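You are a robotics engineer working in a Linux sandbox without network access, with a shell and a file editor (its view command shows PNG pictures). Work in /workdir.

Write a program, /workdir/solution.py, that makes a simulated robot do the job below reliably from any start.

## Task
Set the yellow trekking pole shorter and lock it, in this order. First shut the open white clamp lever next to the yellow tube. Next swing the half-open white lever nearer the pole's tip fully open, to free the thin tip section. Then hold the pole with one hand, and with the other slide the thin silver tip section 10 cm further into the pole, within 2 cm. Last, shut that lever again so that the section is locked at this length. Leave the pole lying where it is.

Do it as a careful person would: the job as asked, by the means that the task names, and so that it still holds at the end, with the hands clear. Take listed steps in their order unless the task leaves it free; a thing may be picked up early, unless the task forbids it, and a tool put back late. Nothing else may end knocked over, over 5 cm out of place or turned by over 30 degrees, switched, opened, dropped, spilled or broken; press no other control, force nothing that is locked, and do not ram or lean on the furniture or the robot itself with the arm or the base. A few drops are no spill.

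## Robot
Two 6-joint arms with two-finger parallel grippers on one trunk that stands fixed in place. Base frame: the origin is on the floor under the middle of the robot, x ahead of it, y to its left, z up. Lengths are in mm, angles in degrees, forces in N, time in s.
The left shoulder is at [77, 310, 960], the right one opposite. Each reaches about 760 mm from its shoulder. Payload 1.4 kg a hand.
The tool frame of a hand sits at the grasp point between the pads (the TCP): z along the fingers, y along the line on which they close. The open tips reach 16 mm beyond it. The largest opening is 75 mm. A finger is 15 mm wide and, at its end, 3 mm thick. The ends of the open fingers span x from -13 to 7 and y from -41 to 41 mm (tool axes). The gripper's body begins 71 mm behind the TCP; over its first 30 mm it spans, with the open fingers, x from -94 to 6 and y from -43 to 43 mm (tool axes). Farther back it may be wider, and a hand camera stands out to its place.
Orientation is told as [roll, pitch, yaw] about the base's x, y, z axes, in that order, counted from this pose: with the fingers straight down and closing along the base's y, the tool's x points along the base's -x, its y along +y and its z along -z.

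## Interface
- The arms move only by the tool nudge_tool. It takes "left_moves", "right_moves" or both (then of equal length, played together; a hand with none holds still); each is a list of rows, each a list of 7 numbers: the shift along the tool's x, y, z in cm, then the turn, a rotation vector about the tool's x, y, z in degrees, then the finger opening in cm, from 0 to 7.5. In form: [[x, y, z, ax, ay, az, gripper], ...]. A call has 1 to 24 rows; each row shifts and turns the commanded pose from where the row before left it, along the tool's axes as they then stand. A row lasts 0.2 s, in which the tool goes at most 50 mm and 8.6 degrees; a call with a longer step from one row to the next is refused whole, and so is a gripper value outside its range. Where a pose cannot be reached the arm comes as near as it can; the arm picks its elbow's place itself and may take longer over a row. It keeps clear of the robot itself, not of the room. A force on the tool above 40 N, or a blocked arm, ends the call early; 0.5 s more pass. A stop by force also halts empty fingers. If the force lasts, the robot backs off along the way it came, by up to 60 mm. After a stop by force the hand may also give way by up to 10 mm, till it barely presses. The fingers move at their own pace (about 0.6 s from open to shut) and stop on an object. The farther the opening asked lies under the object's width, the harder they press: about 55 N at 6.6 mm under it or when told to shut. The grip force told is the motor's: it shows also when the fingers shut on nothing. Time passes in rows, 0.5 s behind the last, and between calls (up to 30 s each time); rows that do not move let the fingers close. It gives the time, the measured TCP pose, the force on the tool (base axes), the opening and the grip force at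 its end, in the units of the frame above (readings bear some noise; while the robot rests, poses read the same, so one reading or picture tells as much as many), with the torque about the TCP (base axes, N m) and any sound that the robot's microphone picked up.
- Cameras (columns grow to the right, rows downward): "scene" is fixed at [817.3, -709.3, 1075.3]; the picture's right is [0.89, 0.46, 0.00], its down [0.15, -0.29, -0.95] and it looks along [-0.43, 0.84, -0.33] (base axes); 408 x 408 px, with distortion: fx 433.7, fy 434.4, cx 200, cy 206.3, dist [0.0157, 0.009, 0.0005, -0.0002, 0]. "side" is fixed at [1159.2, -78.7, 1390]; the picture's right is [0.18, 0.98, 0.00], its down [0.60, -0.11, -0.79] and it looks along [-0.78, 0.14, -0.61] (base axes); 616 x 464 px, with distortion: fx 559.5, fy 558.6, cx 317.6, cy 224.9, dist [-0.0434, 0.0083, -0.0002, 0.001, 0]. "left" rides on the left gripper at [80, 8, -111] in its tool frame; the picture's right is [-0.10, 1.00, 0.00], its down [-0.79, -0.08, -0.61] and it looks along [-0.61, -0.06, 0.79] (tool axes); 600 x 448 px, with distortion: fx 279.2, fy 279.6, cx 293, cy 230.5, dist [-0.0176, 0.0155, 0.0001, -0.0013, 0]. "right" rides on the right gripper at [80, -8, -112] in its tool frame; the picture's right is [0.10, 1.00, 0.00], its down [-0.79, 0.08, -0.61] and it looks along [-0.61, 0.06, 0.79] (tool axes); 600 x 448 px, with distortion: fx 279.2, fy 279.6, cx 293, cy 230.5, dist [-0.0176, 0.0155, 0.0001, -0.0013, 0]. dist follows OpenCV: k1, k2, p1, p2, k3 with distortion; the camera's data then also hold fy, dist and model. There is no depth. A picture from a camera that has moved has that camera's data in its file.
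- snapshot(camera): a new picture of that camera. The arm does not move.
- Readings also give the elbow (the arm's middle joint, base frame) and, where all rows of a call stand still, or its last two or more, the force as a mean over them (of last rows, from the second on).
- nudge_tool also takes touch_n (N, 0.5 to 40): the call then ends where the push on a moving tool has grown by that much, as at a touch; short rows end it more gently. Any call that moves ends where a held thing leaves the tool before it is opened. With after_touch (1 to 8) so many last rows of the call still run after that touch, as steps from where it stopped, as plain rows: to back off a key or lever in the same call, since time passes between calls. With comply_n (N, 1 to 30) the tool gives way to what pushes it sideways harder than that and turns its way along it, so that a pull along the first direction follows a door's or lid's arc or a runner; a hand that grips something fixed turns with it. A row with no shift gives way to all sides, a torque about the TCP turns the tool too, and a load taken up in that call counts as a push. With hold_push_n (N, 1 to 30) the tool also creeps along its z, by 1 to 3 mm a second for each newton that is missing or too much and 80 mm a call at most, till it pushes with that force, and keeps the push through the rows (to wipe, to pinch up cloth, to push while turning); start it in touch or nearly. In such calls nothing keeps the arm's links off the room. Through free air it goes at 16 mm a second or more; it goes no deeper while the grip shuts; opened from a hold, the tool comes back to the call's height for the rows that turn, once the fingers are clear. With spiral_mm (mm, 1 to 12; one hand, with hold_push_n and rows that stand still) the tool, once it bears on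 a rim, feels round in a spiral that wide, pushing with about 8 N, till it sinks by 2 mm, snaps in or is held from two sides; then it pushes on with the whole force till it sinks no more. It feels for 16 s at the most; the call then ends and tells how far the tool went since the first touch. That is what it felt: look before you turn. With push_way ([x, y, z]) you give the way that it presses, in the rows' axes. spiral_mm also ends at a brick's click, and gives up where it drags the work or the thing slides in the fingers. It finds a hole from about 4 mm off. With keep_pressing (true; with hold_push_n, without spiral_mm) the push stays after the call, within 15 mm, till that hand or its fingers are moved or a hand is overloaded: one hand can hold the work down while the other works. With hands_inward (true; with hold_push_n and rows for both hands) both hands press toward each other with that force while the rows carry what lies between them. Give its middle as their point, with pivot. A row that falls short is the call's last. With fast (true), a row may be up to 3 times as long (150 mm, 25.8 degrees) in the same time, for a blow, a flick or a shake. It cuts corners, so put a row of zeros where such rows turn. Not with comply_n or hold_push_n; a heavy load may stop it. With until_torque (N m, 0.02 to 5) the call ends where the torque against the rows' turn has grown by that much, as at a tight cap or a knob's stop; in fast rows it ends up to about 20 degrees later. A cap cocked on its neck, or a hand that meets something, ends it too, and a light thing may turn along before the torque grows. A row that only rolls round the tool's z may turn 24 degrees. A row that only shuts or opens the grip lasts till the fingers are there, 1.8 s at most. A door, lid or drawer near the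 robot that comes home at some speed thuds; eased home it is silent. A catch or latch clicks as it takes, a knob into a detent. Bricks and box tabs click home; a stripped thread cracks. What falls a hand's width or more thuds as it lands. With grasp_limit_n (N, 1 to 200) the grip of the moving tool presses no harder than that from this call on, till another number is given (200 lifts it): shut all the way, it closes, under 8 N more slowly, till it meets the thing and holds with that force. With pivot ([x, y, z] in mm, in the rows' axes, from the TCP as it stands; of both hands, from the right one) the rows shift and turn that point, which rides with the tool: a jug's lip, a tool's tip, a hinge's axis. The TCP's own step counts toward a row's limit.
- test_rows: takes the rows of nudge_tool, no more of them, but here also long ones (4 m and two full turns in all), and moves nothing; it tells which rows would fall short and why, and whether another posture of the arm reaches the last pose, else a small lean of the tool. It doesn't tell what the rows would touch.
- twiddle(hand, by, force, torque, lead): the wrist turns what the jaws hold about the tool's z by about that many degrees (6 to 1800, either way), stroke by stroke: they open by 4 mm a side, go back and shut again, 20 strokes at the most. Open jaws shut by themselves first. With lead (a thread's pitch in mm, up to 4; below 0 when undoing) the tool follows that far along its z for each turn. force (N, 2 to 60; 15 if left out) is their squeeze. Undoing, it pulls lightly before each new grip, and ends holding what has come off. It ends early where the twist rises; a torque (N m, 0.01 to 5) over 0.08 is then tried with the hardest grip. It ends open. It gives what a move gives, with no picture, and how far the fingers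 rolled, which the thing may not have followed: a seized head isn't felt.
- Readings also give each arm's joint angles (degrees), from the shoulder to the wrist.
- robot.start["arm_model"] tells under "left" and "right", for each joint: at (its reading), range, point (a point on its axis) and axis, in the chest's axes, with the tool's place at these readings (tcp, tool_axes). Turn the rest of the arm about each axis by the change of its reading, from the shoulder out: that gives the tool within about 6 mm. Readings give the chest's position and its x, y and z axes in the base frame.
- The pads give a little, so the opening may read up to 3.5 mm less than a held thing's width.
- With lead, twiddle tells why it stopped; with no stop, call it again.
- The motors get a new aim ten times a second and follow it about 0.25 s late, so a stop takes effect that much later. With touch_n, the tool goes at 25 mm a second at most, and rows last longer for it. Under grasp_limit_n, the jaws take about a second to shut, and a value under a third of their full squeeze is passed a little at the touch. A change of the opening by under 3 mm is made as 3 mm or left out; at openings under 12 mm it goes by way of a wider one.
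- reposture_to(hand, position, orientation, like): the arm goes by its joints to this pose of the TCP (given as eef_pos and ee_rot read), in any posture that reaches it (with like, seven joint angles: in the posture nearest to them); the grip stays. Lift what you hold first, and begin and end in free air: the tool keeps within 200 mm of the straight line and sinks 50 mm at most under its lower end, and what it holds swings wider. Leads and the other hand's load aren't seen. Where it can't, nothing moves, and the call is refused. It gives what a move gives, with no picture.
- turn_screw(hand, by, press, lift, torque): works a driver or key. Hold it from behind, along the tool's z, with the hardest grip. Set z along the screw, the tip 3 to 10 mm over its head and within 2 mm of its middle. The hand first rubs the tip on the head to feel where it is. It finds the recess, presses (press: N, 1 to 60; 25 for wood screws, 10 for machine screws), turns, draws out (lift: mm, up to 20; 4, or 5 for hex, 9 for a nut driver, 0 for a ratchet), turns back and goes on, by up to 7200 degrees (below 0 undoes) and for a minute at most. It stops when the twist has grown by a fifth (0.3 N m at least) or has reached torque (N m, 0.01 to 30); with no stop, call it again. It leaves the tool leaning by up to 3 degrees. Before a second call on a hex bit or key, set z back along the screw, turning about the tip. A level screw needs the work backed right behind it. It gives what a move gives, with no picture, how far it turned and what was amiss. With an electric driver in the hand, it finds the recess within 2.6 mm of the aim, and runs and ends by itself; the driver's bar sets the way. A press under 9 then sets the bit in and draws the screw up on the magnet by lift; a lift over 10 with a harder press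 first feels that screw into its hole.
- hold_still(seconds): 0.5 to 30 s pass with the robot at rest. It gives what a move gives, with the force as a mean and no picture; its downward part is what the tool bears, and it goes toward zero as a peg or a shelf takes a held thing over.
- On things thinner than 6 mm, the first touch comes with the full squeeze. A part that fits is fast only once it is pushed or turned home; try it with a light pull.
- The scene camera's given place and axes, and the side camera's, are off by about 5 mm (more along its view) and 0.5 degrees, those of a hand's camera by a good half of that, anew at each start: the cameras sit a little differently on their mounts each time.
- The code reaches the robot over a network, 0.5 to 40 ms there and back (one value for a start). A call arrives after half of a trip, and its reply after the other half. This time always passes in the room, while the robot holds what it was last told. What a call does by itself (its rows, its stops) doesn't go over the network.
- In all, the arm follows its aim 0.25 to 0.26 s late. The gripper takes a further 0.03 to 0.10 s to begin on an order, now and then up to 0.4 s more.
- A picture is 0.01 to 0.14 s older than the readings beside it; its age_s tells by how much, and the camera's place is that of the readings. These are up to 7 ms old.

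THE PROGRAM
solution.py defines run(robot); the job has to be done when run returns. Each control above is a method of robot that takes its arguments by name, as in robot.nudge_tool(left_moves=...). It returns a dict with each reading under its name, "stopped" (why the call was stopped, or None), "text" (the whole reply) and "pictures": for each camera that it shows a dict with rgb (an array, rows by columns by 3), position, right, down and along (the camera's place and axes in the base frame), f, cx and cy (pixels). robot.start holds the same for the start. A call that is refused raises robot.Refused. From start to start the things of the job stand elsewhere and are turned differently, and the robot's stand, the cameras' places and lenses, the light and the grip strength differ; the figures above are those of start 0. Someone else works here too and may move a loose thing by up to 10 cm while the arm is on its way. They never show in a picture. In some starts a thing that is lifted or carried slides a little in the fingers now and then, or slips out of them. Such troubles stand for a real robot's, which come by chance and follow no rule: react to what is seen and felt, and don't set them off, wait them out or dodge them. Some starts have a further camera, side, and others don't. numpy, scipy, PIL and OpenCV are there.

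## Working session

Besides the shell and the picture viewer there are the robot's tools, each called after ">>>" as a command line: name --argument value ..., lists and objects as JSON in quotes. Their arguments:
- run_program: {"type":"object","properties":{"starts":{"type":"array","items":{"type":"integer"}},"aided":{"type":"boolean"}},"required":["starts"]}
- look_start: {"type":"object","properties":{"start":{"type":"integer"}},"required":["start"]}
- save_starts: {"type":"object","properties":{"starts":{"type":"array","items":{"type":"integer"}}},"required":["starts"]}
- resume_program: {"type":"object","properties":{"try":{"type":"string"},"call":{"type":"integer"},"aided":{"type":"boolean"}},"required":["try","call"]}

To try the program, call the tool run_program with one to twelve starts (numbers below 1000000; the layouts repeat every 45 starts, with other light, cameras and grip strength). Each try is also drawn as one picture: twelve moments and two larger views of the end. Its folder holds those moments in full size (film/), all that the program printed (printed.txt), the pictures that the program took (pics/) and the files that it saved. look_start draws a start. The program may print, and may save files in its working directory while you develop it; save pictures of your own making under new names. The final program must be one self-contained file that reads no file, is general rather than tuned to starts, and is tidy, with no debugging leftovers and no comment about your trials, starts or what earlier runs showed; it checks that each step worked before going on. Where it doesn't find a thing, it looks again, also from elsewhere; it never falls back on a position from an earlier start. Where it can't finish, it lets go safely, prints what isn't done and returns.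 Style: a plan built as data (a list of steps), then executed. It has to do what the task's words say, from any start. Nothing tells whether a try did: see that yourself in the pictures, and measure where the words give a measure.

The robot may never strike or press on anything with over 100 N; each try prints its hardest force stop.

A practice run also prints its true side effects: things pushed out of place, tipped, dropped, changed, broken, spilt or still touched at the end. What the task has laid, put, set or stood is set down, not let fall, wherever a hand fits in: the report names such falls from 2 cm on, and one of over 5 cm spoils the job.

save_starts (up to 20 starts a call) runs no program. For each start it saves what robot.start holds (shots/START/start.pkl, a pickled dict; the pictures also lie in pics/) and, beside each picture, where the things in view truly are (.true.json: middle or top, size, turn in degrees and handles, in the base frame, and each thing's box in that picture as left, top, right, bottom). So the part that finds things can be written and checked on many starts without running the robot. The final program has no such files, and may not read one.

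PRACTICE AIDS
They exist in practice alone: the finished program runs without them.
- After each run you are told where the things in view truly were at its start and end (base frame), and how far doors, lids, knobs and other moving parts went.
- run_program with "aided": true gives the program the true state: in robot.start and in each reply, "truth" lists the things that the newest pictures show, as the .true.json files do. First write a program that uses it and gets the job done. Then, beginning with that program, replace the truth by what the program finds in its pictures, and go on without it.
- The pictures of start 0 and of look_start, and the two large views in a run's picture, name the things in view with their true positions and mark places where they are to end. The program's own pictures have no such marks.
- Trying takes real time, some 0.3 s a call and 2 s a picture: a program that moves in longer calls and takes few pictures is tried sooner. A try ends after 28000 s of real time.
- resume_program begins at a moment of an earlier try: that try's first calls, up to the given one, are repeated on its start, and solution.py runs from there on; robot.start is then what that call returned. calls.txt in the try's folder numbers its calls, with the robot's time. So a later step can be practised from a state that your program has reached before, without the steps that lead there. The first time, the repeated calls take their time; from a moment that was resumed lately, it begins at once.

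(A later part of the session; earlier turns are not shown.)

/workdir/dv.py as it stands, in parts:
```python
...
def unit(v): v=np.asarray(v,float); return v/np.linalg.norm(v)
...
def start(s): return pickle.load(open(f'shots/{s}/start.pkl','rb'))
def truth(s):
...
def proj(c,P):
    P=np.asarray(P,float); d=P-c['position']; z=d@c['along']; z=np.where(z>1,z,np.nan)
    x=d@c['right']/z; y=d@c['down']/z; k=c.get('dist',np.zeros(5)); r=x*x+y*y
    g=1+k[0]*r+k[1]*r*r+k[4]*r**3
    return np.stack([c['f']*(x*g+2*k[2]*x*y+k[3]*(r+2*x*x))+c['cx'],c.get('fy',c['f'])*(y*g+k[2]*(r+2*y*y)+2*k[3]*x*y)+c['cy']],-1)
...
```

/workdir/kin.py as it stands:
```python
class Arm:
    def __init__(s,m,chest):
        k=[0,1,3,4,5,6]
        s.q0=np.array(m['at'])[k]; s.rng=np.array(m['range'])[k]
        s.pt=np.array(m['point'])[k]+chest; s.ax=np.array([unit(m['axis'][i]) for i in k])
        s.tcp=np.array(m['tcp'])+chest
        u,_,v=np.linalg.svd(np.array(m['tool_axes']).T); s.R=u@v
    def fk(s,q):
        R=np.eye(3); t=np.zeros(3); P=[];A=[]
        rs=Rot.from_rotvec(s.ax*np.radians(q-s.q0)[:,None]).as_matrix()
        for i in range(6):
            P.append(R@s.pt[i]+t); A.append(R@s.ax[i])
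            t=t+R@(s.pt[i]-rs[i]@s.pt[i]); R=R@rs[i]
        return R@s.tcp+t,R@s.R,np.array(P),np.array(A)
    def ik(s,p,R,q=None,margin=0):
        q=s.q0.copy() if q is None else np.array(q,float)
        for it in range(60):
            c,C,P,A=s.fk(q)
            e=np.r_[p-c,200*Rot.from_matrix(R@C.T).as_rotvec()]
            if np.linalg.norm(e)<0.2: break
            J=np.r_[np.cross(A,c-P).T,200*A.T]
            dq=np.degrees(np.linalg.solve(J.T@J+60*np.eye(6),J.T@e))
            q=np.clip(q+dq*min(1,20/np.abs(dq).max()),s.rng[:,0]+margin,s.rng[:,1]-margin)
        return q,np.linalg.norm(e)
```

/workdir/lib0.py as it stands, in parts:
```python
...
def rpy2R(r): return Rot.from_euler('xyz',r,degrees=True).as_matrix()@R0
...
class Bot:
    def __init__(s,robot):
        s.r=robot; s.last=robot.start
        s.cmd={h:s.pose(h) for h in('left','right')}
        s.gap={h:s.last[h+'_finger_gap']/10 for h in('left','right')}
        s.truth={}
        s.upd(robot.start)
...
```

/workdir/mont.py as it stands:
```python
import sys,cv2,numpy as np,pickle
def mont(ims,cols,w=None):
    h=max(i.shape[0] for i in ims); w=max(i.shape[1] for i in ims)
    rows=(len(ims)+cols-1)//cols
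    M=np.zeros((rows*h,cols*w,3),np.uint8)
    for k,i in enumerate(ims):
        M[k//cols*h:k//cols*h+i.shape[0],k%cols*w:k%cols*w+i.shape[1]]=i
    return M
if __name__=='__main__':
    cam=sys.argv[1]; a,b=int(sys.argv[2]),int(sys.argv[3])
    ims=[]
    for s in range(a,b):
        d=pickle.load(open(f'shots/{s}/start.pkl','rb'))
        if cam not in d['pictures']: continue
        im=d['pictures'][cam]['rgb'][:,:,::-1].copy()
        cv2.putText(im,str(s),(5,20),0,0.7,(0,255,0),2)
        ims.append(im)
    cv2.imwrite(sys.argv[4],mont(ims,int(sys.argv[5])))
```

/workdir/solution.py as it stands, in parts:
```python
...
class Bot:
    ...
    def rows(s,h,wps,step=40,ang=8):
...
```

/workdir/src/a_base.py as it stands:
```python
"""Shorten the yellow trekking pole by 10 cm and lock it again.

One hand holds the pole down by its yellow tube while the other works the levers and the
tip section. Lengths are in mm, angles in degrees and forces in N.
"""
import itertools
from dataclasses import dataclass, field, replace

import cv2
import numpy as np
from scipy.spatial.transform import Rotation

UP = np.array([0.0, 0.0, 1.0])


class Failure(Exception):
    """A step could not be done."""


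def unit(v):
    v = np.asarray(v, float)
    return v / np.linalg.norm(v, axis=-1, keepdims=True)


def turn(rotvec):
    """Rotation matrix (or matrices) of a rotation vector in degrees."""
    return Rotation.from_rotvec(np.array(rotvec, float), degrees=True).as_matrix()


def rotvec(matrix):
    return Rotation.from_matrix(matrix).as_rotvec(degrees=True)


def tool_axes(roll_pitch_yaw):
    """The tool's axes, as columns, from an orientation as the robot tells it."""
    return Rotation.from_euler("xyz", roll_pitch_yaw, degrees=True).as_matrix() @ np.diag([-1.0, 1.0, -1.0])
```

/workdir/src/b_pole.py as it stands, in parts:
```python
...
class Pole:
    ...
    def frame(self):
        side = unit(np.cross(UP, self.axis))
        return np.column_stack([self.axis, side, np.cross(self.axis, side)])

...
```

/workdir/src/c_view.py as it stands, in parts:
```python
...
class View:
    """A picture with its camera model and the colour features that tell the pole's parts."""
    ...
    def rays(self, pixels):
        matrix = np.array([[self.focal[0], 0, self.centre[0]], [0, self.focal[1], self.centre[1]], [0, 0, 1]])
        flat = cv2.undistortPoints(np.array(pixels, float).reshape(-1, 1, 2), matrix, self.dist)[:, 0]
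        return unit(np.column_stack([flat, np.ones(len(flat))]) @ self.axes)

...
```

>>> run_program --starts '[1,3]' --aided true

```text
start 1: the program ran to its end; ended at 16 s after 19 calls; force stops 0; side effects: none; picture: runs/010_start1/film.png
truly, at the start (base frame, mm): pole eight upper lever middle [670.0, -15.0, 742.0], turned to 110.0 degrees (shut 0.0, open 110.0); pole eight lower lever middle [670.0, 132.0, 742.0], turned to 60.0 degrees (shut 0.0, open 110.0); number eight trekking pole middle [642.0, -243.0, 729.0], turned 87.0 degrees; pole eight lower section middle [659.0, 171.0, 721.0], slid to 200.0 (shut 0.0, open 330.0); pole eight middle section middle [649.0, -45.0, 722.0], slid to 100.0 (shut 0.0, open 340.0); wrist strap middle [630.0, -452.0, 727.0]
truly, at the end (base frame, mm): pole eight upper lever middle [670.0, -15.0, 742.0], turned to 110.0 degrees (shut 0.0, open 110.0); pole eight lower lever middle [670.0, 132.0, 742.0], turned to 60.0 degrees (shut 0.0, open 110.0); number eight trekking pole middle [642.0, -243.0, 729.0], turned 87.0 degrees; pole eight lower section middle [659.0, 171.0, 721.0], slid to 200.0 (shut 0.0, open 330.0); pole one middle section middle [769.0, 309.0, 726.0], slid to 27.0 (shut 0.0, open 340.0); pole one lower section middle [768.0, 325.0, 726.0], slid to -0.0 (shut 0.0, open 330.0); pole two middle section middle [809.0, 292.0, 726.0], slid to 0.0 (shut 0.0, open 340.0); pole two lower section middle [808.0, 308.0, 726.0], slid to 0.0 (shut 0.0, open 330.0); pole one upper lever middle [773.0, 414.0, 739.0], turned to -0.0 degrees (shut 0.0, open 110.0); pole eight lower thumb nut middle [674.0, 131.0, 711.0], turned to 360.0 degrees (shut 0.0, open 540.0); number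 one trekking pole middle [775.0, 184.0, 732.0], turned 92.0 degrees; pole three lower section middle [846.0, 303.0, 726.0], slid to -0.0 (shut 0.0, open 330.0); pole three middle section middle [847.0, 287.0, 726.0], slid to 0.0 (shut 0.0, open 340.0); wrist strap middle [630.0, -452.0, 727.0]; pole two upper lever middle [812.0, 420.0, 739.0], turned to -0.0 degrees (shut 0.0, open 110.0); number two trekking pole middle [815.0, 187.0, 732.0], turned 92.0 degrees
truly, parts that move: pole eight upper lever turns from 0 (shut) to 110 (open) degrees: 110 at the start, 110 to 110 on the way, 110 at the end; pole eight lower lever turns from 0 (shut) to 110 (open) degrees: 60 at the start, 60 to 60 on the way, 60 at the end; pole eight lower section slides from 0 (shut) to 330 (open) mm: 200 at the start, 200 to 200 on the way, 200 at the end; pole eight middle section slides from 0 (shut) to 340 (open) mm: 100 at the start, 100 to 100 on the way, 100 at the end; tool drawer slides from 0 (shut) to 300 (open) mm: 0 at the start, 0 to 0 on the way, 0 at the end; pole one middle section slides from 0 (shut) to 340 (open) mm: 27 at the start, 27 to 27 on the way, 27 at the end; pole one lower section slides from 0 (shut) to 330 (open) mm: -0 at the start, -0 to -0 on the way, -0 at the end; pole two middle section slides from 0 (shut) to 340 (open) mm: 0 at the start, 0 to 0 on the way, 0 at the end
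hold tilt 25 y 90 right pos [ 635.7 -241.8  845.6] err [-3.4  3.1  3.6] rerr [0.3 0.1 0.3] F [-10.0, -0.8, 0.3] gap 75.0 0.0 J [10.5, 55.1, 0.0, 58.8, 41.2, 91.8, -77.3]
hold tilt 25 y 90 right pos [ 641.6 -242.2  775.4] err [2.5 2.7 8.4] rerr [ 0.3 -0.6  0.1] F [-6.6, 0.9, 1.7] gap 75.0 0.1 J [10.4, 61.7, 0.0, 63.0, 29.6, 91.8, -77.4]
no pose left 0
lower tilt 40 y 0 left pos [654.7 130.6 861.5] err [-2.3 -1.  -0.5] rerr [0.2 0.7 0.1] F [-6.4, 1.3, -0.1] gap 5.2 0.0 J [14.9, 59.6, 0.0, 48.5, 32.6, 89.4, 12.4]
lower tilt 40 y 0 left pos [658.1 129.5 806.1] err [ 1.1 -2.1  9.1] rerr [-0.2 -0.3 -0. ] F [2.6, -1.3, 1.5] gap 5.2 0.1 J [14.9, 62.8, 0.0, 55.6, 21.2, 89.4, 12.4]
slide tilt 25 y -90 left pos [661.3 283.1 839.8] err [-3.  -1.4 -2.2] rerr [0.  0.6 0. ] F [1.2, 0.0, -0.2] gap 75.0 0.0 J [6.3, 61.7, 0.0, 48.3, 45.7, 92.0, -86.8]
slide tilt 25 y -90 left pos [665.  283.4 771.9] err [ 0.7 -1.1  4.9] rerr [-0.  -0.2  0. ] F [-6.8, 1.0, 1.3] gap 75.0 0.1 J [6.3, 67.1, 0.0, 53.7, 34.1, 92.0, -86.9]

start 3: the program ran to its end; ended at 20 s after 25 calls; force stops 0; side effects: none; picture: runs/010_start3/film.png
truly, at the start (base frame, mm): pole eight upper lever middle [495.0, -137.0, 737.0], turned to 110.0 degrees (shut 0.0, open 110.0); pole eight lower lever middle [472.0, 8.0, 734.0], turned to 60.0 degrees (shut 0.0, open 110.0); number eight trekking pole middle [502.0, -367.0, 726.0], turned 96.0 degrees; pole eight lower section middle [455.0, 44.0, 713.0], slid to 200.0 (shut 0.0, open 330.0); pole eight middle section middle [479.0, -170.0, 717.0], slid to 100.0 (shut 0.0, open 340.0); wrist strap middle [371.0, -543.0, 715.0]; tool drawer middle [562.0, -312.0, 593.0], slid to 0.0 (shut 0.0, open 300.0)
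truly, at the end (base frame, mm): pole eight upper lever middle [495.0, -137.0, 737.0], turned to 110.0 degrees (shut 0.0, open 110.0); pole eight lower lever middle [472.0, 8.0, 734.0], turned to 60.0 degrees (shut 0.0, open 110.0); number eight trekking pole middle [502.0, -367.0, 726.0], turned 96.0 degrees; pole eight lower section middle [455.0, 44.0, 713.0], slid to 200.0 (shut 0.0, open 330.0); pole eight lower thumb nut middle [476.0, 7.0, 704.0], turned to 360.0 degrees (shut 0.0, open 540.0); wrist strap middle [528.0, -575.0, 728.0]; wrist strap middle [371.0, -543.0, 715.0]; pole eight middle section middle [479.0, -170.0, 717.0], slid to 100.0 (shut 0.0, open 340.0); wrist strap middle [288.0, -564.0, 716.0]; wrist strap middle [332.0, -631.0, 730.0]; tool drawer middle [562.0, -312.0, 593.0], slid to 0.0 (shut 0.0, open 300.0); wrist strap middle [254.0, -636.0, 730.0]; wrist strap middle [214.0, -576.0, 716.0]; wrist strap middle [145.0, -537.0, 715.0]; number one trekking pole middle [374.0, -835.0, 732.0], turned -88.0 degrees
truly, parts that move: pole eight upper lever turns from 0 (shut) to 110 (open) degrees: 110 at the start, 110 to 110 on the way, 110 at the end; pole eight lower lever turns from 0 (shut) to 110 (open) degrees: 60 at the start, 60 to 60 on the way, 60 at the end; pole eight lower section slides from 0 (shut) to 330 (open) mm: 200 at the start, 200 to 200 on the way, 200 at the end; pole eight middle section slides from 0 (shut) to 340 (open) mm: 100 at the start, 100 to 100 on the way, 100 at the end; tool drawer slides from 0 (shut) to 300 (open) mm: 0 at the start, 0 to 0 on the way, 0 at the end; pole eight lower thumb nut turns from 0 (shut) to 540 (open) degrees: 360 at the start, 360 to 360 on the way, 360 at the end
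hold tilt 0 y 90 right pos [ 502.1 -368.2  847.7] err [1.9 0.2 6. ] rerr [-0.1 -0.7 -0.2] F [0.1, -0.3, 2.2] gap 75.0 0.1 J [-3.2, 40.9, 0.0, 79.3, 59.0, 90.1, -99.2]
hold tilt 0 y 90 right pos [ 502.4 -368.6  773. ] err [ 2.2 -0.2  6.3] rerr [-0.1 -0.7 -0.2] F [0.8, 0.8, 2.3] gap 75.0 0.1 J [-3.2, 47.9, 0.0, 85.3, 46.1, 90.1, -99.3]
upper tilt 35 y 0 left pos [ 476.2 -141.9  867.5] err [ 1.1 -2.  10.5] rerr [-0.6 -0.8 -0.1] F [0.3, -0.9, 1.6] gap 5.0 0.0 J [43.0, 55.7, 0.0, 55.1, 33.2, 87.9, 49.7]
upper tilt 35 y 0 left pos [ 476.  -142.8  801.4] err [ 0.9 -2.9  9.4] rerr [-0.5 -0.7 -0.1] F [0.1, -0.1, 1.8] gap 5.0 0.1 J [43.1, 60.6, 0.0, 61.1, 22.6, 88.0, 49.8]
lower tilt 10 y 0 left pos [457.8   7.2 847.6] err [-1.3  1.  -6.4] rerr [0.2 1.  0.3] F [8.9, -5.1, 0.0] gap 5.0 0.1 J [32.8, 55.4, 0.0, 53.0, 62.6, 89.1, 39.5]
lower tilt 10 y 0 left pos [460.4   4.6 795.5] err [ 1.3 -1.6  6.5] rerr [-0.7 -0.3  0.3] F [-2.3, 1.2, 1.5] gap 5.0 0.0 J [32.9, 57.4, 0.0, 61.3, 50.7, 89.1, 39.6]
slide tilt 0 y -90 left pos [445.  155.8 838.3] err [ 2.6 -2.5  7.4] rerr [-0.5 -1.   0.1] F [-0.9, 0.3, 1.5] gap 75.0 0.0 J [25.7, 40.0, 0.0, 83.0, 55.9, 90.0, -58.0]
slide tilt 0 y -90 left pos [445.1 155.6 761.6] err [ 2.7 -2.7  5.7] rerr [-0.4 -0.8  0. ] F [-0.8, -1.3, 1.9] gap 75.0 0.1 J [25.8, 48.0, 0.0, 88.0, 43.2, 90.0, -58.0]
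```

```bash
cd /workdir; cat > t6.py <<'E'
from dv import *
for f in ('a_base','b_pole','c_view'): exec(open(f'src/{f}.py').read())
d=start(0); A=View(d['pictures']['side']); B=View(d['pictures']['scene'])
def tri(pa,pb):
    ra=A.rays([pa])[0]; rb=B.rays([pb])[0]
    x=np.linalg.lstsq(np.c_[ra,-rb],B.eye-A.eye,rcond=None)[0]; return (A.eye+x[0]*ra).round(),(B.eye+x[1]*rb).round()
print(tri((473,112),(179,130)),tri((472,140),(179,152)))
for px in ((62,98),(437,70),(473,112),(43,147),(257,88)):
    r=A.rays([px])[0]; print(px,(A.eye+r*(893-A.eye[2])/r[2]).round())
# joint stiffness from logged runs
exec(open('lib0.py').read()); exec(open('kin.py').read())
X=[];Y=[]
for s in (1,3):
    d=start(s)
    for e in pickle.load(open(f'runs/010_start{s}/log.pkl','rb')):
        h=e['h']; arm=Arm(d['arm_model'][h],np.array(d['chest position'])); r=e['rep']
        q=np.array(r[h+'_joint angles'])[[0,1,3,4,5,6]]
        p,R,P,Ax=arm.fk(q); pm=np.array(r[h+'_eef_pos']); Rm=rpy2R(r[h+'_ee_rot'])
        J=np.r_[np.cross(Ax,p-P).T/1000,Ax.T]
        dq=np.linalg.solve(J,np.r_[(e['cmd'][0]-pm)/1000,Rot.from_matrix(e['cmd'][1]@Rm.T).as_rotvec()])
        tau=-J.T@np.r_[r[h+'_force'],r[h+'_wrist_torque']]
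        X.append(dq);Y.append(tau); print(np.degrees(dq).round(2),tau.round(2),(pm-p).round(1))
X=np.array(X);Y=np.array(Y); print((X*Y).sum(0)/(X*X).sum(0))
E
python3 t6.py
```

```text
(array([158., 434., 861.]), array([156., 433., 864.])) (array([150., 448., 788.]), array([147., 447., 793.]))
(62, 98) [   2. -416.  893.]
(437, 70) [  3. 406. 893.]
(473, 112) [219. 403. 893.]
(43, 147) [ 212. -411.  893.]
(257, 88) [ 30.  -8. 893.]
[-0.3   1.09 -1.14  0.03  0.24 -0.13] [-0.03 -1.04 -2.61 -2.24 -0.05 -0.48] [ 0.1  0.3 -0.3]
[-0.16  0.7   0.43 -0.44  0.19 -0.13] [-0.87 -0.3  -1.48 -1.31  0.14 -0.28] [-0.4 -0.2 -0.3]
[-0.17 -0.2   0.59 -1.08 -0.14 -0.21] [-0.31 -0.77 -1.62 -1.47  0.13  0.01] [ 0.4  0.2 -0. ]
[-0.15  0.61  0.75 -0.98  0.02 -0.17] [-0.33  1.24  1.23  0.68  0.1  -0.07] [ 0.3  0.1 -0.1]
[-0.16  0.16 -0.57 -0.19 -0.02 -0.19] [ 0.02 -0.08  0.12  0.14  0.06  0.03] [ 0.5 -0.7  0.5]
[-0.1   0.43  0.21 -0.44 -0.04 -0.11] [ 0.49 -0.59 -1.62 -1.42 -0.23 -0.25] [-0.   0.1  0.2]
[-0.08  0.62  0.32 -0.21 -0.09 -0.23] [ 0.13  0.89  0.53 -0.01 -0.14  0.  ] [ 0.   0.5 -0.2]
[-0.03  0.82  0.05 -0.14 -0.09 -0.18] [-0.4   1.02  0.7   0.1   0.03  0.03] [-0.1  0.1  0.2]
[-0.1   0.81  0.43 -0.23 -0.1   0.03] [-0.22  0.98  0.76  0.33  0.07 -0.06] [ 0.   0.5 -0.2]
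[-0.19  0.77  0.37 -0.35 -0.15 -0.01] [ 0.03  1.03  0.63  0.19  0.04 -0.07] [0.1 0.5 0.3]
[ 0.14 -0.9   0.19 -0.21  0.33 -0.26] [ 0.6   1.1   2.64  2.43 -0.11 -0.29] [0.1 0.  0.4]
[ 0.05  0.72  0.08 -0.16  0.31 -0.33] [-0.2   0.23 -0.48 -0.67  0.13  0.05] [-0.2  0.5  0.4]
[-0.14  0.84  0.44 -0.2   0.03 -0.19] [ 0.01  0.4  -0.05 -0.33 -0.07 -0.06] [ 0.1 -0.2  0. ]
[-0.15  0.73  0.23 -0.1   0.05 -0.2 ] [-0.59  0.66  0.26 -0.12  0.17 -0.07] [0.  0.4 0.2]
[67.92580291 18.10317372 52.14490527 30.67877096  1.80062843 23.94333573]
```

```bash
cd /workdir; cat > src/d_arm.py <<'E'

# ---------------------------------------------------------------- arms

TIP = 16.0                                  # the fingertips reach this far beyond the TCP
HAND_BALLS = np.array([                     # x, y, z in tool axes and radius: the hand without its fingertips
    [-25, 0, -22, 10], [-50, 0, -52, 12], [0, 0, -40, 14],
    [-80, 30, -82, 18], [-80, -30, -82, 18], [-8, 42, -76, 18], [-8, -42, -76, 18],
    [-44, 28, -92, 28], [-44, -28, -92, 28], [-44, 0, -135, 42], [-44, 0, -180, 45],
    [30, 0, -118, 14], [82, 0, -113, 24]], float)
JOINT_STIFFNESS = np.array([80.0, 80.0, 80.0, 10.0, 10.0, 10.0])     # N m per radian


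class Arm:
    """Kinematics of one arm. Every method takes joint angles with any number of leading axes."""
    JOINTS = [0, 1, 3, 4, 5, 6]

    def __init__(self, model, chest, chest_axes):
        self.home = np.array(model["at"])[self.JOINTS]
        self.limits = np.array(model["range"])[self.JOINTS]
        self.points = chest + np.array(model["point"])[self.JOINTS] @ chest_axes
        self.shafts = unit(np.array(model["axis"])[self.JOINTS] @ chest_axes)
        self.tcp = chest + np.array(model["tcp"]) @ chest_axes
        u, _, vt = np.linalg.svd((np.array(model["tool_axes"]) @ chest_axes).T)
        self.axes = u @ vt

    def forward(self, joints):
        """TCP, tool axes, and a point and the direction of each joint's axis."""
        joints = np.asarray(joints, float)
        lead = joints.shape[:-1]
        spins = turn((self.shafts * (joints - self.home)[..., None]).reshape(-1, 3)).reshape(*lead, 6, 3, 3)
        spin, shift = np.broadcast_to(np.eye(3), (*lead, 3, 3)), np.zeros((*lead, 3))
        points, shafts = [], []
        for k in range(6):
            points.append(spin @ self.points[k] + shift)
            shafts.append(spin @ self.shafts[k])
            spin = spin @ spins[..., k, :, :]
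            shift = points[-1] - spin @ self.points[k]
        return spin @ self.tcp + shift, spin @ self.axes, np.stack(points, -2), np.stack(shafts, -2)

    def inverse(self, tcp, axes, seed=None):
        """Joint angles for the poses, and by how much they miss them."""
        tcp = np.asarray(tcp, float)
        if seed is None:
            seed = np.tile([0.0, 50.0, 85.0, 30.0, 90.0, 0.0], (*tcp.shape[:-1], 1))
            out = tcp - self.points[0]
            seed[..., 0] = np.degrees(np.arctan2(out[..., 1], out[..., 0])) * self.shafts[0, 2]
        joints = np.array(np.broadcast_to(seed, (*tcp.shape[:-1], 6)), float)
        for _ in range(30):
            now, now_axes, points, shafts = self.forward(joints)
            twist = rotvec((axes @ np.swapaxes(now_axes, -1, -2)).reshape(-1, 3, 3)).reshape(tcp.shape)
            error = np.concatenate([tcp - now, 200 * np.radians(twist)], -1)
            miss = np.linalg.norm(error, axis=-1)
            if miss.max() < 0.02:
                break
            rates = np.concatenate([np.cross(shafts, now[..., None, :] - points), 200 * shafts], -1)
            step = np.degrees(np.linalg.solve(rates @ np.swapaxes(rates, -1, -2) + 100 * np.eye(6),
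                                              rates @ error[..., None])[..., 0])
            step *= 25 / np.maximum(np.abs(step).max(-1, keepdims=True), 25)
            joints = np.clip(joints + step, *self.limits.T)
        return joints, miss

    def deflection(self, joints, force):
        """How far the joints' command must lead for the fingertips to push with this force."""
        tcp, axes, points, shafts = self.forward(joints)
        return np.degrees(np.cross(shafts, tcp + TIP * axes[:, 2] - points) @ force / 1000 / JOINT_STIFFNESS)

    def balls(self, joints):
        """Balls (x, y, z, radius) that fill the hand and then the arm."""
        tcp, axes, points, _ = self.forward(joints)
        hand = tcp[..., None, :] + HAND_BALLS[:, :3] @ np.swapaxes(axes, -1, -2)
        links = [points[..., k, :] + share * (points[..., k + 1, :] - points[..., k, :])
                 for k in (1, 2, 3) for share in (0.0, 0.25, 0.5, 0.75)] + [points[..., 4, :]]
        centres = np.concatenate([hand, np.stack(links, -2)], -2)
        radii = np.r_[HAND_BALLS[:, 3], np.full(len(links), 45.0)]
        return np.concatenate([centres, np.broadcast_to(radii[:, None], (*centres.shape[:-1], 1))], -1)

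    def trunk_gap(self, balls):
        """Distance from the hand to the cross beam that carries the arms."""
        centre, half = np.array([40.0, 0.0, self.points[1, 2] - 135]), np.array([118.0, 437.0, 38.0])
        hand = balls[..., :len(HAND_BALLS), :]
        return (np.linalg.norm(np.maximum(np.abs(hand[..., :3] - centre) - half, 0), axis=-1) - hand[..., 3]).min(-1)


def gap_between(balls, others):
    apart = np.linalg.norm(balls[..., :, None, :3] - others[..., None, :, :3], axis=-1)
    return (apart - balls[..., :, None, 3] - others[..., None, :, 3]).min((-1, -2))

E
cat > src/e_stance.py <<'E'

# ---------------------------------------------------------------- choosing how each hand stands

HOVER = 75.0                                # height of the look before each action
GRIP_HEIGHT = 7.0                           # of the TCP over the axis of a gripped tube
SLIDE = 100.0


@dataclass
class Stance:
    """Where along the pole a hand works, how it is turned in pole coordinates, and how well that suits the arm."""
    t: float
    axes: np.ndarray
    cost: float
    balls: np.ndarray


def shortfall(value, wanted, scale):
    return (np.maximum(wanted - value, 0) / scale) ** 2


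def rate_stances(arm, pole, places, spins, side_leans, side_lean_scale, stops, gripping):
    """Rate every way to stand at the places. Stops are fingertip places (dt, s, h) that must all be reached."""
    options = np.array(list(itertools.product(places, spins, side_leans, range(-48, 49, 6))), float)
    t, spin, side_lean, lean = options.T
    x, y, z = np.eye(3)
    upright = np.column_stack([y, x, -z])
    axes = turn(side_lean[:, None] * x) @ turn(lean[:, None] * y) @ turn(spin[:, None] * z) @ upright
    tips = t[:, None, None] * x + np.array(stops, float)
    tcp = tips if gripping else tips - TIP * axes[:, None, :, 2]
    joints, miss = arm.inverse(pole.origin + tcp @ pole.frame.T, (pole.frame @ axes)[:, None])
    balls = arm.balls(joints)
    hand = balls[..., :len(HAND_BALLS), :]
    handle = [[*pole.at(k, 0, 6), 24] for k in range(-470, -340, 25)]
    levers = [[*pole.at(k, s, 30), 14] for k in (UPPER_LEVER, LOWER_LEVER) for s in (-24, -5)]
    shaft = [[*pole.at(k), 11] for k in range(-330, 400, 15)]
    room = np.minimum(joints - arm.limits[:, 0], arm.limits[:, 1] - joints)
    cost = (1000.0 * (miss > 1) + shortfall(room, 14, 5).sum(-1) + shortfall(joints[..., 2], 65, 16)
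            + shortfall(arm.trunk_gap(balls), 40, 8)
            + shortfall((hand[..., 2] - hand[..., 3]).min(-1) - pole.origin[2], 8, 4)
            + shortfall(gap_between(hand[..., 2:, :], np.array(handle + levers + shaft)), 20, 5)).max(-1)
    cost += (side_lean / side_lean_scale) ** 2 + (lean / 22) ** 2 + (0 if gripping else (np.sin(np.radians(spin)) / 0.6) ** 2)
    cost += np.array([places[k] for k in t])
    return [Stance(t[k], axes[k], cost[k], balls[k]) for k in np.argsort(cost)[:150] if cost[k] < 1000]


def choose_stances(holder, worker, pole):
    """The best stances for holding, for the two levers and for sliding that keep the arms apart."""
    leans = range(-36, 37, 6)
    grip = dict(spins=(-90, 90), side_leans=leans, side_lean_scale=14, gripping=True)
    poke = dict(spins=(0, 180, -25, 25, 155, 205, -50, 50, 130, 230), side_leans=leans, side_lean_scale=20, gripping=False,
                stops=[(0, -10, 28 + HOVER), (0, -40, 32), (0, 20, 30), (0, 4, 18)])
    holds = rate_stances(holder, pole, {-130: 0.6, -160: 0.3, -190: 0.1, -220: 0, -250: 0.3},
                         stops=[(0, 0, GRIP_HEIGHT + HOVER), (0, 0, GRIP_HEIGHT)], **grip)
    start = CLAMP_MOUTH + SLIDE
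    jobs = {
        "upper": rate_stances(worker, pole, {UPPER_LEVER: 0}, **poke),
        "lower": rate_stances(worker, pole, {LOWER_LEVER: 0}, **poke),
        "slide": rate_stances(worker, pole, {start + 50: 0.5, start + 65: 0, start + 80: 0},
                              stops=[(dt, 0, GRIP_HEIGHT + h) for dt in (0, -SLIDE - 10) for h in (0, HOVER)], **grip),
    }
    best_cost, best = 1000.0, None
    for hold in holds[:60] if all(jobs.values()) else []:
        choice, total = {"hold": hold}, hold.cost
        for name, options in jobs.items():
            apart = gap_between(np.array([option.balls for option in options]), hold.balls[-1]).min(-1)
            costs = np.array([option.cost for option in options]) + shortfall(apart, 55, 10)
            choice[name], total = options[np.argmin(costs)], total + costs.min()
        if total < best_cost:
            best_cost, best = total, choice
    if best is None:
        raise Failure("the arms cannot reach the pole as it lies")
    return best

E
cat > t7.py <<'E'
import sys,time
from dv import *
for f in ('a_base','b_pole','c_view','d_arm','e_stance'): exec(open(f'src/{f}.py').read())
for s in (range(45) if len(sys.argv)<2 else map(int,sys.argv[1:])):
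    d=start(s); o,a=truth(s); T=Pole(o,a,200); t0=time.time()
    A={h:Arm(d['arm_model'][h],np.array(d['chest position']),np.array(d['chest axes'])) for h in('left','right')}
    w,hd=('left','right') if a[1]>0 else ('right','left')
    c=choose_stances(A[hd],A[w],T); out=f'{s:2d} {w[0]}'
    for k,v in c.items():
        R=v.axes; z=R[:,2]
        q,_=A[hd if k=='hold' else w].inverse(T.at(v.t,0,15),T.frame@R)
        out+=f' | {v.t:.0f} c{v.cost:.1f} a{np.degrees(np.arctan2(z[1],-z[2])):.0f} b{np.degrees(np.arcsin(z[0])):.0f} x{np.degrees(np.arctan2(R[1,0],R[0,0])):.0f} e{q[2]:.0f}'
        if k=='upper': out+=f' gap{gap_between(v.balls,c["hold"].balls[-1]).min():.0f}'
    print(out,f'{time.time()-t0:.0f}s')
E
python3 t7.py
```

```text
 0 r | -220 c0.0 a0 b0 x0 e99 | 0 c2.6 a18 b-18 x-90 e58 gap85 | 147 c1.5 a12 b-6 x-90 e67 | 325 c0.0 a0 b0 x180 e71 10s
 1 l | -220 c2.4 a-18 b0 x0 e55 | 0 c9.4 a-36 b-24 x-45 e58 gap64 | 147 c8.0 a-36 b-6 x143 e60 | 325 c4.1 a-24 b6 x-178 e51 8s
 2 l | -220 c0.0 a0 b0 x180 e109 | 0 c3.5 a-36 b-6 x90 e73 gap66 | 147 c3.3 a-36 b0 x90 e79 | 325 c2.4 a-18 b12 x4 e57 11s
 3 l | -220 c0.0 a0 b0 x0 e79 | 0 c2.4 a-12 b-24 x-67 e65 gap88 | 147 c0.7 a-12 b-12 x90 e79 | 340 c0.0 a0 b0 x0 e97 10s
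 4 l | -220 c0.0 a0 b0 x180 e110 | 0 c0.8 a-12 b-12 x90 e74 gap85 | 147 c0.2 a-6 b0 x90 e83 | 340 c0.0 a0 b0 x0 e99 10s
 5 l | -220 c0.0 a0 b0 x0 e75 | 0 c1.2 a-12 b-12 x-65 e71 gap65 | 147 c0.2 a-6 b0 x90 e76 | 325 c0.0 a0 b0 x0 e106 10s
 6 l | -220 c0.0 a0 b0 x0 e91 | 0 c2.0 a-12 b-18 x-66 e64 gap76 | 147 c0.4 a-12 b-6 x90 e79 | 340 c0.0 a0 b0 x0 e100 10s
 7 l | -220 c0.0 a0 b0 x0 e113 | 0 c1.9 a-24 b-12 x90 e74 gap74 | 147 c0.8 a-18 b0 x90 e80 | 340 c0.0 a0 b0 x0 e74 10s
 8 l | -250 c0.5 a0 b6 x180 e64 | 0 c0.2 a-6 b0 x90 e119 gap88 | 147 c0.2 a-6 b0 x90 e106 | 325 c0.2 a0 b6 x180 e64 10s
 9 l | -190 c0.1 a0 b0 x180 e67 | 0 c1.8 a-12 b-24 x90 e65 gap78 | 147 c0.2 a-6 b0 x90 e79 | 325 c0.0 a0 b0 x0 e118 10s
10 r | -220 c0.0 a0 b0 x0 e100 | 0 c0.3 a-6 b-6 x-90 e71 gap66 | 147 c0.2 a-6 b0 x-90 e101 | 340 c0.0 a0 b0 x0 e137 10s
11 r | -220 c0.0 a0 b0 x0 e85 | 0 c1.0 a6 b-12 x-90 e64 gap74 | 147 c0.4 a0 b0 x-90 e68 | 325 c0.0 a0 b0 x180 e84 10s
12 r | -220 c0.0 a0 b0 x0 e76 | 0 c3.3 a18 b-18 x-114 e57 gap91 | 147 c2.2 a18 b0 x-90 e63 | 325 c0.6 a6 b0 x0 e59 11s
13 l | -220 c0.0 a0 b0 x180 e120 | 0 c1.1 a-18 b-6 x90 e76 gap66 | 147 c0.5 a-12 b0 x90 e78 | 340 c0.0 a0 b0 x0 e71 8s
14 r | -220 c0.0 a0 b0 x0 e111 | 0 c0.3 a-6 b-6 x-90 e71 gap66 | 147 c0.2 a-6 b0 x-90 e99 | 325 c0.0 a0 b0 x0 e132 8s
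15 r | -190 c0.2 a0 b0 x180 e64 | 0 c1.8 a0 b-24 x67 e61 gap68 | 147 c0.3 a-6 b-6 x-90 e69 | 325 c0.0 a0 b0 x0 e114 9s
16 l | -220 c0.0 a0 b0 x0 e107 | 0 c4.5 a-6 b-42 x-71 e60 gap120 | 147 c1.1 a-6 b-12 x114 e71 | 340 c0.1 a0 b-6 x0 e105 9s
17 l | -250 c1.3 a-12 b12 x-177 e67 | 0 c1.3 a6 b0 x115 e133 gap119 | 147 c1.9 a12 b-6 x65 e123 | 325 c0.0 a0 b0 x180 e104 8s
18 r | -220 c0.2 a6 b0 x180 e65 | 0 c4.2 a12 b-36 x70 e55 gap121 | 147 c1.9 a12 b-18 x-90 e58 | 340 c0.4 a6 b-6 x1 e88 9s
19 r | -220 c0.0 a0 b0 x180 e117 | 0 c0.3 a-6 b-6 x-90 e99 gap58 | 147 c0.2 a-6 b0 x-90 e109 | 325 c0.0 a0 b0 x180 e114 9s
20 l | -220 c2.1 a-18 b0 x0 e58 | 0 c2.6 a-24 b-18 x90 e68 gap85 | 147 c0.9 a-18 b-6 x90 e80 | 325 c0.0 a0 b0 x180 e78 9s
21 r | -220 c0.0 a0 b0 x180 e82 | 0 c0.3 a-6 b-6 x-90 e94 gap68 | 147 c0.2 a-6 b0 x-90 e106 | 325 c0.0 a0 b0 x0 e126 9s
22 l | -220 c0.0 a0 b0 x180 e121 | 0 c0.4 a-12 b-6 x90 e83 gap59 | 147 c0.2 a-6 b0 x90 e81 | 325 c0.0 a0 b0 x180 e69 8s
23 l | -220 c0.0 a0 b0 x180 e85 | 0 c1.5 a-18 b-18 x90 e76 gap95 | 147 c0.3 a-6 b-6 x90 e78 | 340 c0.0 a0 b0 x180 e97 8sTraceback (most recent call last):
  File "/workdir/t7.py", line 8, in <module>
    c=choose_stances(A[hd],A[w],T); out=f'{s:2d} {w[0]}'
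  File "<string>", line 72, in choose_stances
Failure: the arms cannot reach the pole as it lies
```

```bash
cd /workdir; python3 - <<'E'
s=open('src/d_arm.py').read()
i=s.index('    def inverse'); j=s.index('    def deflection')
s=s[:i]+'''    def inverse(self, tcp, axes):
        """Elbow-up joint angles for the poses; NaN where the arm is too short."""
        shape = np.broadcast_shapes(np.shape(tcp)[:-1], np.shape(axes)[:-2])
        tcp = np.broadcast_to(tcp, (*shape, 3)).reshape(-1, 3)
        spin = np.broadcast_to(axes, (*shape, 3, 3)).reshape(-1, 3, 3) @ self.axes.T
        base, shoulder, elbow, pitch, swing, roll = self.points
        upright, level, _, _, side, shaft = self.shafts
        wrist = roll + shaft * ((swing - roll) @ shaft)
        goal = tcp + spin @ (wrist - self.tcp) - base
        q0 = angle_about(upright, wrist - base, goal)
        back = turn(-q0[:, None] * upright)
        goal = base + (back @ goal[..., None])[..., 0]
        basis = np.column_stack([level, unit(side - level * (side @ level)), unit(np.cross(level, side))])
        skew = angle_about(side, basis[:, 2], shaft)
        bend, q4, q5 = Rotation.from_matrix(basis.T @ back @ spin @ turn(skew * side) @ basis).as_euler("XYZ", degrees=True).T
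        flip = np.sign(basis[:, 2] @ shaft)
        reach = goal - turn(bend[:, None] * level) @ (wrist - pitch) - shoulder
        upper, fore = elbow - shoulder, pitch - elbow
        a, b = np.linalg.norm(upper), np.linalg.norm(fore)
        cosine = ((reach ** 2).sum(1) - a * a - b * b) / (2 * a * b)
        q2 = np.degrees(np.arccos(np.clip(cosine, -1, 1))) - angle_about(level, upper, fore)
        q1 = angle_about(level, upper + turn(q2[:, None] * level) @ fore, reach)
        joints = (self.home + np.column_stack([q0, q1, q2, bend - q1 - q2, q4 - skew, q5]) + 180) % 360 - 180
        return np.where(cosine[:, None] < 1, joints, np.nan).reshape(*shape, 6)

'''+s[j:]
s=s.replace('''        skew = angle_about(side, basis[:, 2], shaft)
''','''        basis[:, 1:] *= np.sign(basis[:, 2] @ shaft)
        skew = angle_about(basis[:, 1], basis[:, 2], shaft)
''').replace('turn(skew * side)','turn(skew * basis[:, 1])').replace('''        flip = np.sign(basis[:, 2] @ shaft)
''','''        q4 = (q4 - skew) * np.sign(basis[:, 1] @ side)
''').replace('q4 - skew, q5]','q4, q5]')
s=s.replace('''class Arm:''','''def angle_about(axis, start, end):
    """The turn about the axis that takes one direction to the other."""
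    return np.degrees(np.arctan2(np.cross(start, end) @ axis, (start * end).sum(-1) - (start @ axis) * (end @ axis)))


class Arm:''')
open('src/d_arm.py','w').write(s)
s=open('src/e_stance.py').read()
s=s.replace('''    joints, miss = arm.inverse(pole.origin + tcp @ pole.frame.T, (pole.frame @ axes)[:, None])
''','''    joints = arm.inverse(pole.origin + tcp @ pole.frame.T, (pole.frame @ axes)[:, None])
    room = np.minimum(joints - arm.limits[:, 0], arm.limits[:, 1] - joints)
    fits = (room > 3).all((1, 2))
    t, spin, side_lean, lean, axes, joints, room = (x[fits] for x in (t, spin, side_lean, lean, axes, joints, room))
    if not fits.any():
        return []
''').replace('''    room = np.minimum(joints - arm.limits[:, 0], arm.limits[:, 1] - joints)
    cost = (1000.0 * (miss > 1) + ''','''    cost = (''').replace('range(-36, 37, 6)','range(-42, 43, 6)').replace('spins=(0, 180, -25, 25, 155, 205, -50, 50, 130, 230)','spins=range(0, 360, 15)')
open('src/e_stance.py','w').write(s)
E
sed -i 's/q,_=A/q=A/' t7.py
cat > t8.py <<'E'
from dv import *
for f in ('a_base','d_arm'): exec(open(f'src/{f}.py').read())
for s in (0,1,5):
  d=start(s)
  for h in ('left','right'):
    A=Arm(d['arm_model'][h],np.array(d['chest position']),np.array(d['chest axes']))
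    q=np.random.uniform([-60,0,20,-60,40,-110],[60,90,140,80,140,110],(500,6))
    p,R,_,_=A.forward(q); r=A.inverse(p,R); print(np.nanpercentile(np.abs(r-q),95,axis=0).round(3),np.isnan(r).sum())
E
python3 t8.py; python3 t7.py 1 24 25 26 27 28 33 42 44 16
```

```text
[0.    0.002 0.005 0.007 0.    0.002] 0
[0.003 0.006 0.012 0.007 0.003 0.004] 0
[0.003 0.004 0.008 0.007 0.003 0.004] 0
[0.002 0.01  0.02  0.014 0.005 0.005] 0
[0.005 0.001 0.002 0.004 0.004 0.005] 0
[0.002 0.007 0.014 0.009 0.002 0.002] 0
 1 l | -220 c2.4 a-18 b0 x0 e55 | 0 c8.7 a-42 b-24 x-38 e63 gap61 | 147 c5.8 a-36 b-6 x-28 e72 | 325 c4.1 a-24 b6 x-178 e51 3s
24 l | -220 c0.3 a-6 b6 x1 e66 | 0 c8.3 a-42 b-18 x-34 e68 gap66 | 147 c6.8 a-36 b0 x-168 e67 | 325 c6.7 a-30 b6 x3 e44 3s
25 l | -160 c5.6 a-24 b-18 x172 e56 | 0 c3.0 a6 b-36 x102 e66 gap50 | 147 c0.2 a-6 b0 x90 e73 | 325 c0.0 a0 b0 x0 e117 5s
26 r | -220 c2.5 a-18 b6 x2 e127 | 0 c13.8 a-12 b-30 x-152 e42 gap74 | 147 c2.6 a-12 b-18 x-136 e68 | 340 c0.0 a0 b0 x0 e101 5s
27 l | -220 c0.0 a0 b0 x0 e100 | 0 c6.9 a-12 b-48 x-80 e49 gap126 | 147 c1.8 a-12 b-18 x-62 e68 | 340 c0.5 a-6 b-12 x-1 e99 4s
28 r | -220 c0.0 a0 b0 x0 e79 | 0 c0.7 a-6 b-12 x75 e67 gap73 | 147 c0.2 a-6 b0 x-90 e83 | 340 c0.0 a0 b0 x0 e129 5s
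33 l | -220 c0.1 a0 b6 x180 e74 | 0 c0.3 a-6 b-6 x90 e83 gap62 | 147 c0.6 a-12 b6 x90 e75 | 325 c3.8 a-12 b30 x-173 e51 5s
42 l | -250 c0.7 a0 b12 x180 e65 | 0 c0.2 a-6 b0 x90 e97 gap107 | 147 c0.2 a-6 b0 x90 e84 | 325 c0.9 a-6 b18 x-178 e65 5s
44 l | -220 c0.1 a0 b6 x180 e101 | 0 c5.6 a-30 b-12 x-32 e67 gap55 | 147 c5.1 a-30 b0 x-167 e73 | 325 c4.1 a-24 b6 x2 e51 4s
16 l | -220 c0.0 a0 b0 x0 e107 | 0 c4.0 a-6 b-42 x-79 e63 gap125 | 147 c0.8 a0 b-12 x-75 e74 | 340 c0.1 a0 b-6 x0 e105 5s
```

```bash
cd /workdir; cat > e6.py <<'E'
def run(robot):
    st=robot.start; h='right'; A=Arm(st['arm_model'][h],np.array(st['chest position']),np.array(st['chest axes']))
    rep=st
    meas=lambda: A.inverse(np.array(rep[h+'_eef_pos']),tool_axes(rep[h+'_ee_rot']))
    qc=meas(); np.set_printoptions(suppress=True,linewidth=200)
    def send(q,n,hold=0):
        nonlocal qc,rep
        p,R,_,_=A.forward(np.linspace(qc,q,n+1)); rows=[]
        for k in range(n): rows.append([*(R[k].T@(p[k+1]-p[k])/10),*rotvec(R[k].T@R[k+1]),0.0])
        rows+=[[0]*7]*hold
        rep=robot.nudge_tool(right_moves=[[float(x) for x in r] for r in rows]); qc=q
        if rep['stopped']: print(rep['stopped'])
    P=np.array([520.,-200,800]); R=tool_axes([0,-20,0])
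    q0=A.inverse(P,R); send(q0,12); print('arr',(qc-meas()).round(2))
    send(q0,1); print('wait',(qc-meas()).round(2))
    for k in [0.5,1,1.5,2,3,2.5,2,1.5,1,0,-2,-6,0]:
        send(q0+k,1 if abs(k)<4 else 3); print(k,'pos',(meas()-q0).round(2),'lead',(qc-meas()).round(2))
    P=np.array([520.,-200,721]); q0=A.inverse(P,R); send(q0,6)
    for F in (0,5,10,15,20,25,0):
        send(q0+A.deflection(q0,np.array([0,0,-F])),3,2); q=meas()
        p,Rm,pts,sh=A.forward(q); J=np.r_[np.cross(sh,p-pts).T/1000,sh.T]
        tau=-J.T@np.r_[rep[h+'_force'],rep[h+'_wrist_torque']]
        print(F,(p+16*Rm[:,2]).round(1),rep[h+'_force'],'lead',(qc-q).round(2),'tau',tau.round(2),'k',(tau/np.radians(qc-q))[1:4].round(0))
    send(A.inverse(P+[0,0,80],R),5)
E
cat src/a_base.py src/d_arm.py e6.py > solution.py
```

```text
(no output)
```

>>> run_program --starts '[4]'

```text
start 4: the program crashed; ended at 13 s after 15 calls; force stops 0; side effects: none; picture: runs/011_start4/film.png
truly, at the start (base frame, mm): pole eight upper lever middle [451.0, -39.0, 742.0], turned to 110.0 degrees (shut 0.0, open 110.0); pole eight lower lever middle [457.0, 108.0, 742.0], turned to 60.0 degrees (shut 0.0, open 110.0); number eight trekking pole middle [414.0, -265.0, 729.0], turned 85.0 degrees; pole eight lower section middle [447.0, 148.0, 721.0], slid to 200.0 (shut 0.0, open 330.0); pole eight middle section middle [429.0, -67.0, 722.0], slid to 100.0 (shut 0.0, open 340.0); tool drawer middle [362.0, -88.0, 593.0], slid to 0.0 (shut 0.0, open 300.0)
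truly, at the end (base frame, mm): pole eight upper lever middle [451.0, -39.0, 742.0], turned to 110.0 degrees (shut 0.0, open 110.0); pole eight lower lever middle [457.0, 108.0, 742.0], turned to 60.0 degrees (shut 0.0, open 110.0); number eight trekking pole middle [414.0, -265.0, 729.0], turned 85.0 degrees; pole eight lower section middle [447.0, 148.0, 721.0], slid to 200.0 (shut 0.0, open 330.0); wrist strap middle [593.0, -279.0, 715.0]; wrist strap middle [681.0, -318.0, 730.0]; wrist strap middle [614.0, -362.0, 716.0]; wrist strap middle [686.0, -395.0, 730.0]; wrist strap middle [626.0, -436.0, 716.0]; pole eight middle section middle [429.0, -67.0, 722.0], slid to 100.0 (shut 0.0, open 340.0); number one trekking pole middle [884.0, -275.0, 732.0], turned 2.0 degrees; number two trekking pole middle [887.0, -315.0, 732.0], turned 2.0 degrees; wrist strap middle [587.0, -504.0, 715.0]; wrist strap middle [750.0, -472.0, 729.0]; number three trekking pole middle [892.0, -352.0, 733.0], turned 2.0 degrees; number four trekking pole middle [889.0, -392.0, 735.0], turned 2.0 degrees
truly, parts that move: pole eight upper lever turns from 0 (shut) to 110 (open) degrees: 110 at the start, 110 to 110 on the way, 110 at the end; pole eight lower lever turns from 0 (shut) to 110 (open) degrees: 60 at the start, 60 to 60 on the way, 60 at the end; pole eight lower section slides from 0 (shut) to 330 (open) mm: 200 at the start, 200 to 200 on the way, 200 at the end; pole eight middle section slides from 0 (shut) to 340 (open) mm: 100 at the start, 100 to 100 on the way, 100 at the end; tool drawer slides from 0 (shut) to 300 (open) mm: 0 at the start, 0 to 0 on the way, 0 at the end
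arr [ 0.13  0.4  -0.18 -0.68  0.24 -0.2 ]
wait [ 0.16  0.41 -0.15 -0.72  0.22 -0.26]
0.5 pos [ 0.25 -0.18  0.33  0.36  0.42  0.37] lead [0.25 0.68 0.17 0.14 0.08 0.13]
1 pos [0.79 0.58 0.87 1.23 0.94 0.76] lead [ 0.21  0.42  0.13 -0.23  0.06  0.24]
1.5 pos [1.29 0.75 1.3  1.23 1.26 1.28] lead [0.21 0.75 0.2  0.27 0.24 0.22]
2 pos [1.85 1.09 2.19 1.45 1.69 1.53] lead [ 0.15  0.91 -0.19  0.55  0.31  0.47]
3 pos [2.72 2.15 3.09 2.45 2.54 2.67] lead [ 0.28  0.85 -0.09  0.55  0.46  0.33]
2.5 pos [2.46 2.16 2.81 2.58 2.44 2.5 ] lead [ 0.04  0.34 -0.31 -0.08  0.06 -0.  ]
2 pos [2.27 2.07 2.76 1.95 2.25 2.56] lead [-0.27 -0.07 -0.76  0.05 -0.25 -0.56]
1.5 pos [1.7  2.04 1.94 1.71 1.73 1.84] lead [-0.2  -0.54 -0.44 -0.21 -0.23 -0.34]
1 pos [1.04 2.08 1.37 1.24 1.17 1.13] lead [-0.04 -1.08 -0.37 -0.24 -0.17 -0.13]
0 pos [0.18 1.01 0.33 0.25 0.2  0.19] lead [-0.18 -1.01 -0.33 -0.25 -0.2  -0.19]
-2 pos [-1.93 -1.39 -1.54 -1.64 -1.57 -1.86] lead [-0.07 -0.61 -0.46 -0.36 -0.43 -0.14]
-6 pos [-5.98 -5.04 -6.15 -5.37 -5.78 -5.69] lead [-0.02 -0.96  0.15 -0.63 -0.22 -0.31]
Traceback (most recent call last):
  File "solution.py", line 150, in run
    send(q0+k,1 if abs(k)<4 else 3); print(k,'pos',(meas()-q0).round(2),'lead',(qc-meas()).round(2))
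    ~~~~^^^^^^^^^^^^^^^^^^^^^^^^^^^
  File "solution.py", line 144, in send
    rep=robot.nudge_tool(right_moves=[[float(x) for x in r] for r in rows]); qc=q
Refused: row 1 steps farther than a row can; nothing moved
```

```bash
cd /workdir; cat > t9.py <<'E'
from dv import *
for f in ('a_base','b_pole','c_view'): exec(open(f'src/{f}.py').read())
# resample every start picture onto the tool plane x=6, and average
ys=np.arange(-70,70,.125); zs=np.arange(25,-45,-.125)
out=[]
for h in ('left','right'):
    acc=[]
    for s in range(45):
        d=start(s); c=d['pictures'][h]; R=tool_axes(d[h+'_ee_rot']); p=np.array(d[h+'_eef_pos'])
        if s<3: print(h,((c['position']-p)@R).round(1),(c['along']@R).round(3),c['f'],c['rgb'].shape,d[h+'_finger_gap'])
        P=p+np.stack(np.broadcast_arrays(6.,ys[None],zs[:,None]),-1)@R.T
        uv=proj(c,P).astype(np.float32); acc.append(cv2.remap(c['rgb'],uv[...,0],uv[...,1],cv2.INTER_LINEAR)[:,:,::-1])
    im=np.median(acc,0).astype(np.uint8); im=np.clip(im*1.6,0,255).astype(np.uint8)
    for y in range(-60,61,10): im[::8,int((y+70)*8)]=(255,0,0); cv2.putText(im,str(y),(int((y+70)*8),12),0,.4,(255,0,0))
    for z in range(-40,21,10): im[int((25-z)*8),::8]=(255,0,0); cv2.putText(im,str(z),(0,int((25-z)*8)),0,.4,(255,0,0))
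    out.append(im)
cv2.imwrite('v/a.png',mont(out,1))
E
python3 t9.py
```

```text
left [  81.     7.8 -110.9] [-0.61  -0.061  0.79 ] 279.2 (448, 600, 3) 75.0
left [  79.3    7.3 -110.5] [-0.61  -0.059  0.79 ] 279.2 (448, 600, 3) 75.0
left [  80.9    6.6 -110.9] [-0.61 -0.06  0.79] 279.2 (448, 600, 3) 74.9
right [  79.6   -8.  -112.1] [-0.61   0.058  0.79 ] 279.2 (448, 600, 3) 75.0
right [  80.7   -7.9 -111.8] [-0.609  0.06   0.791] 279.2 (448, 600, 3) 75.0
right [  79.6   -7.3 -112.1] [-0.609  0.06   0.791] 279.2 (448, 600, 3) 74.9
```

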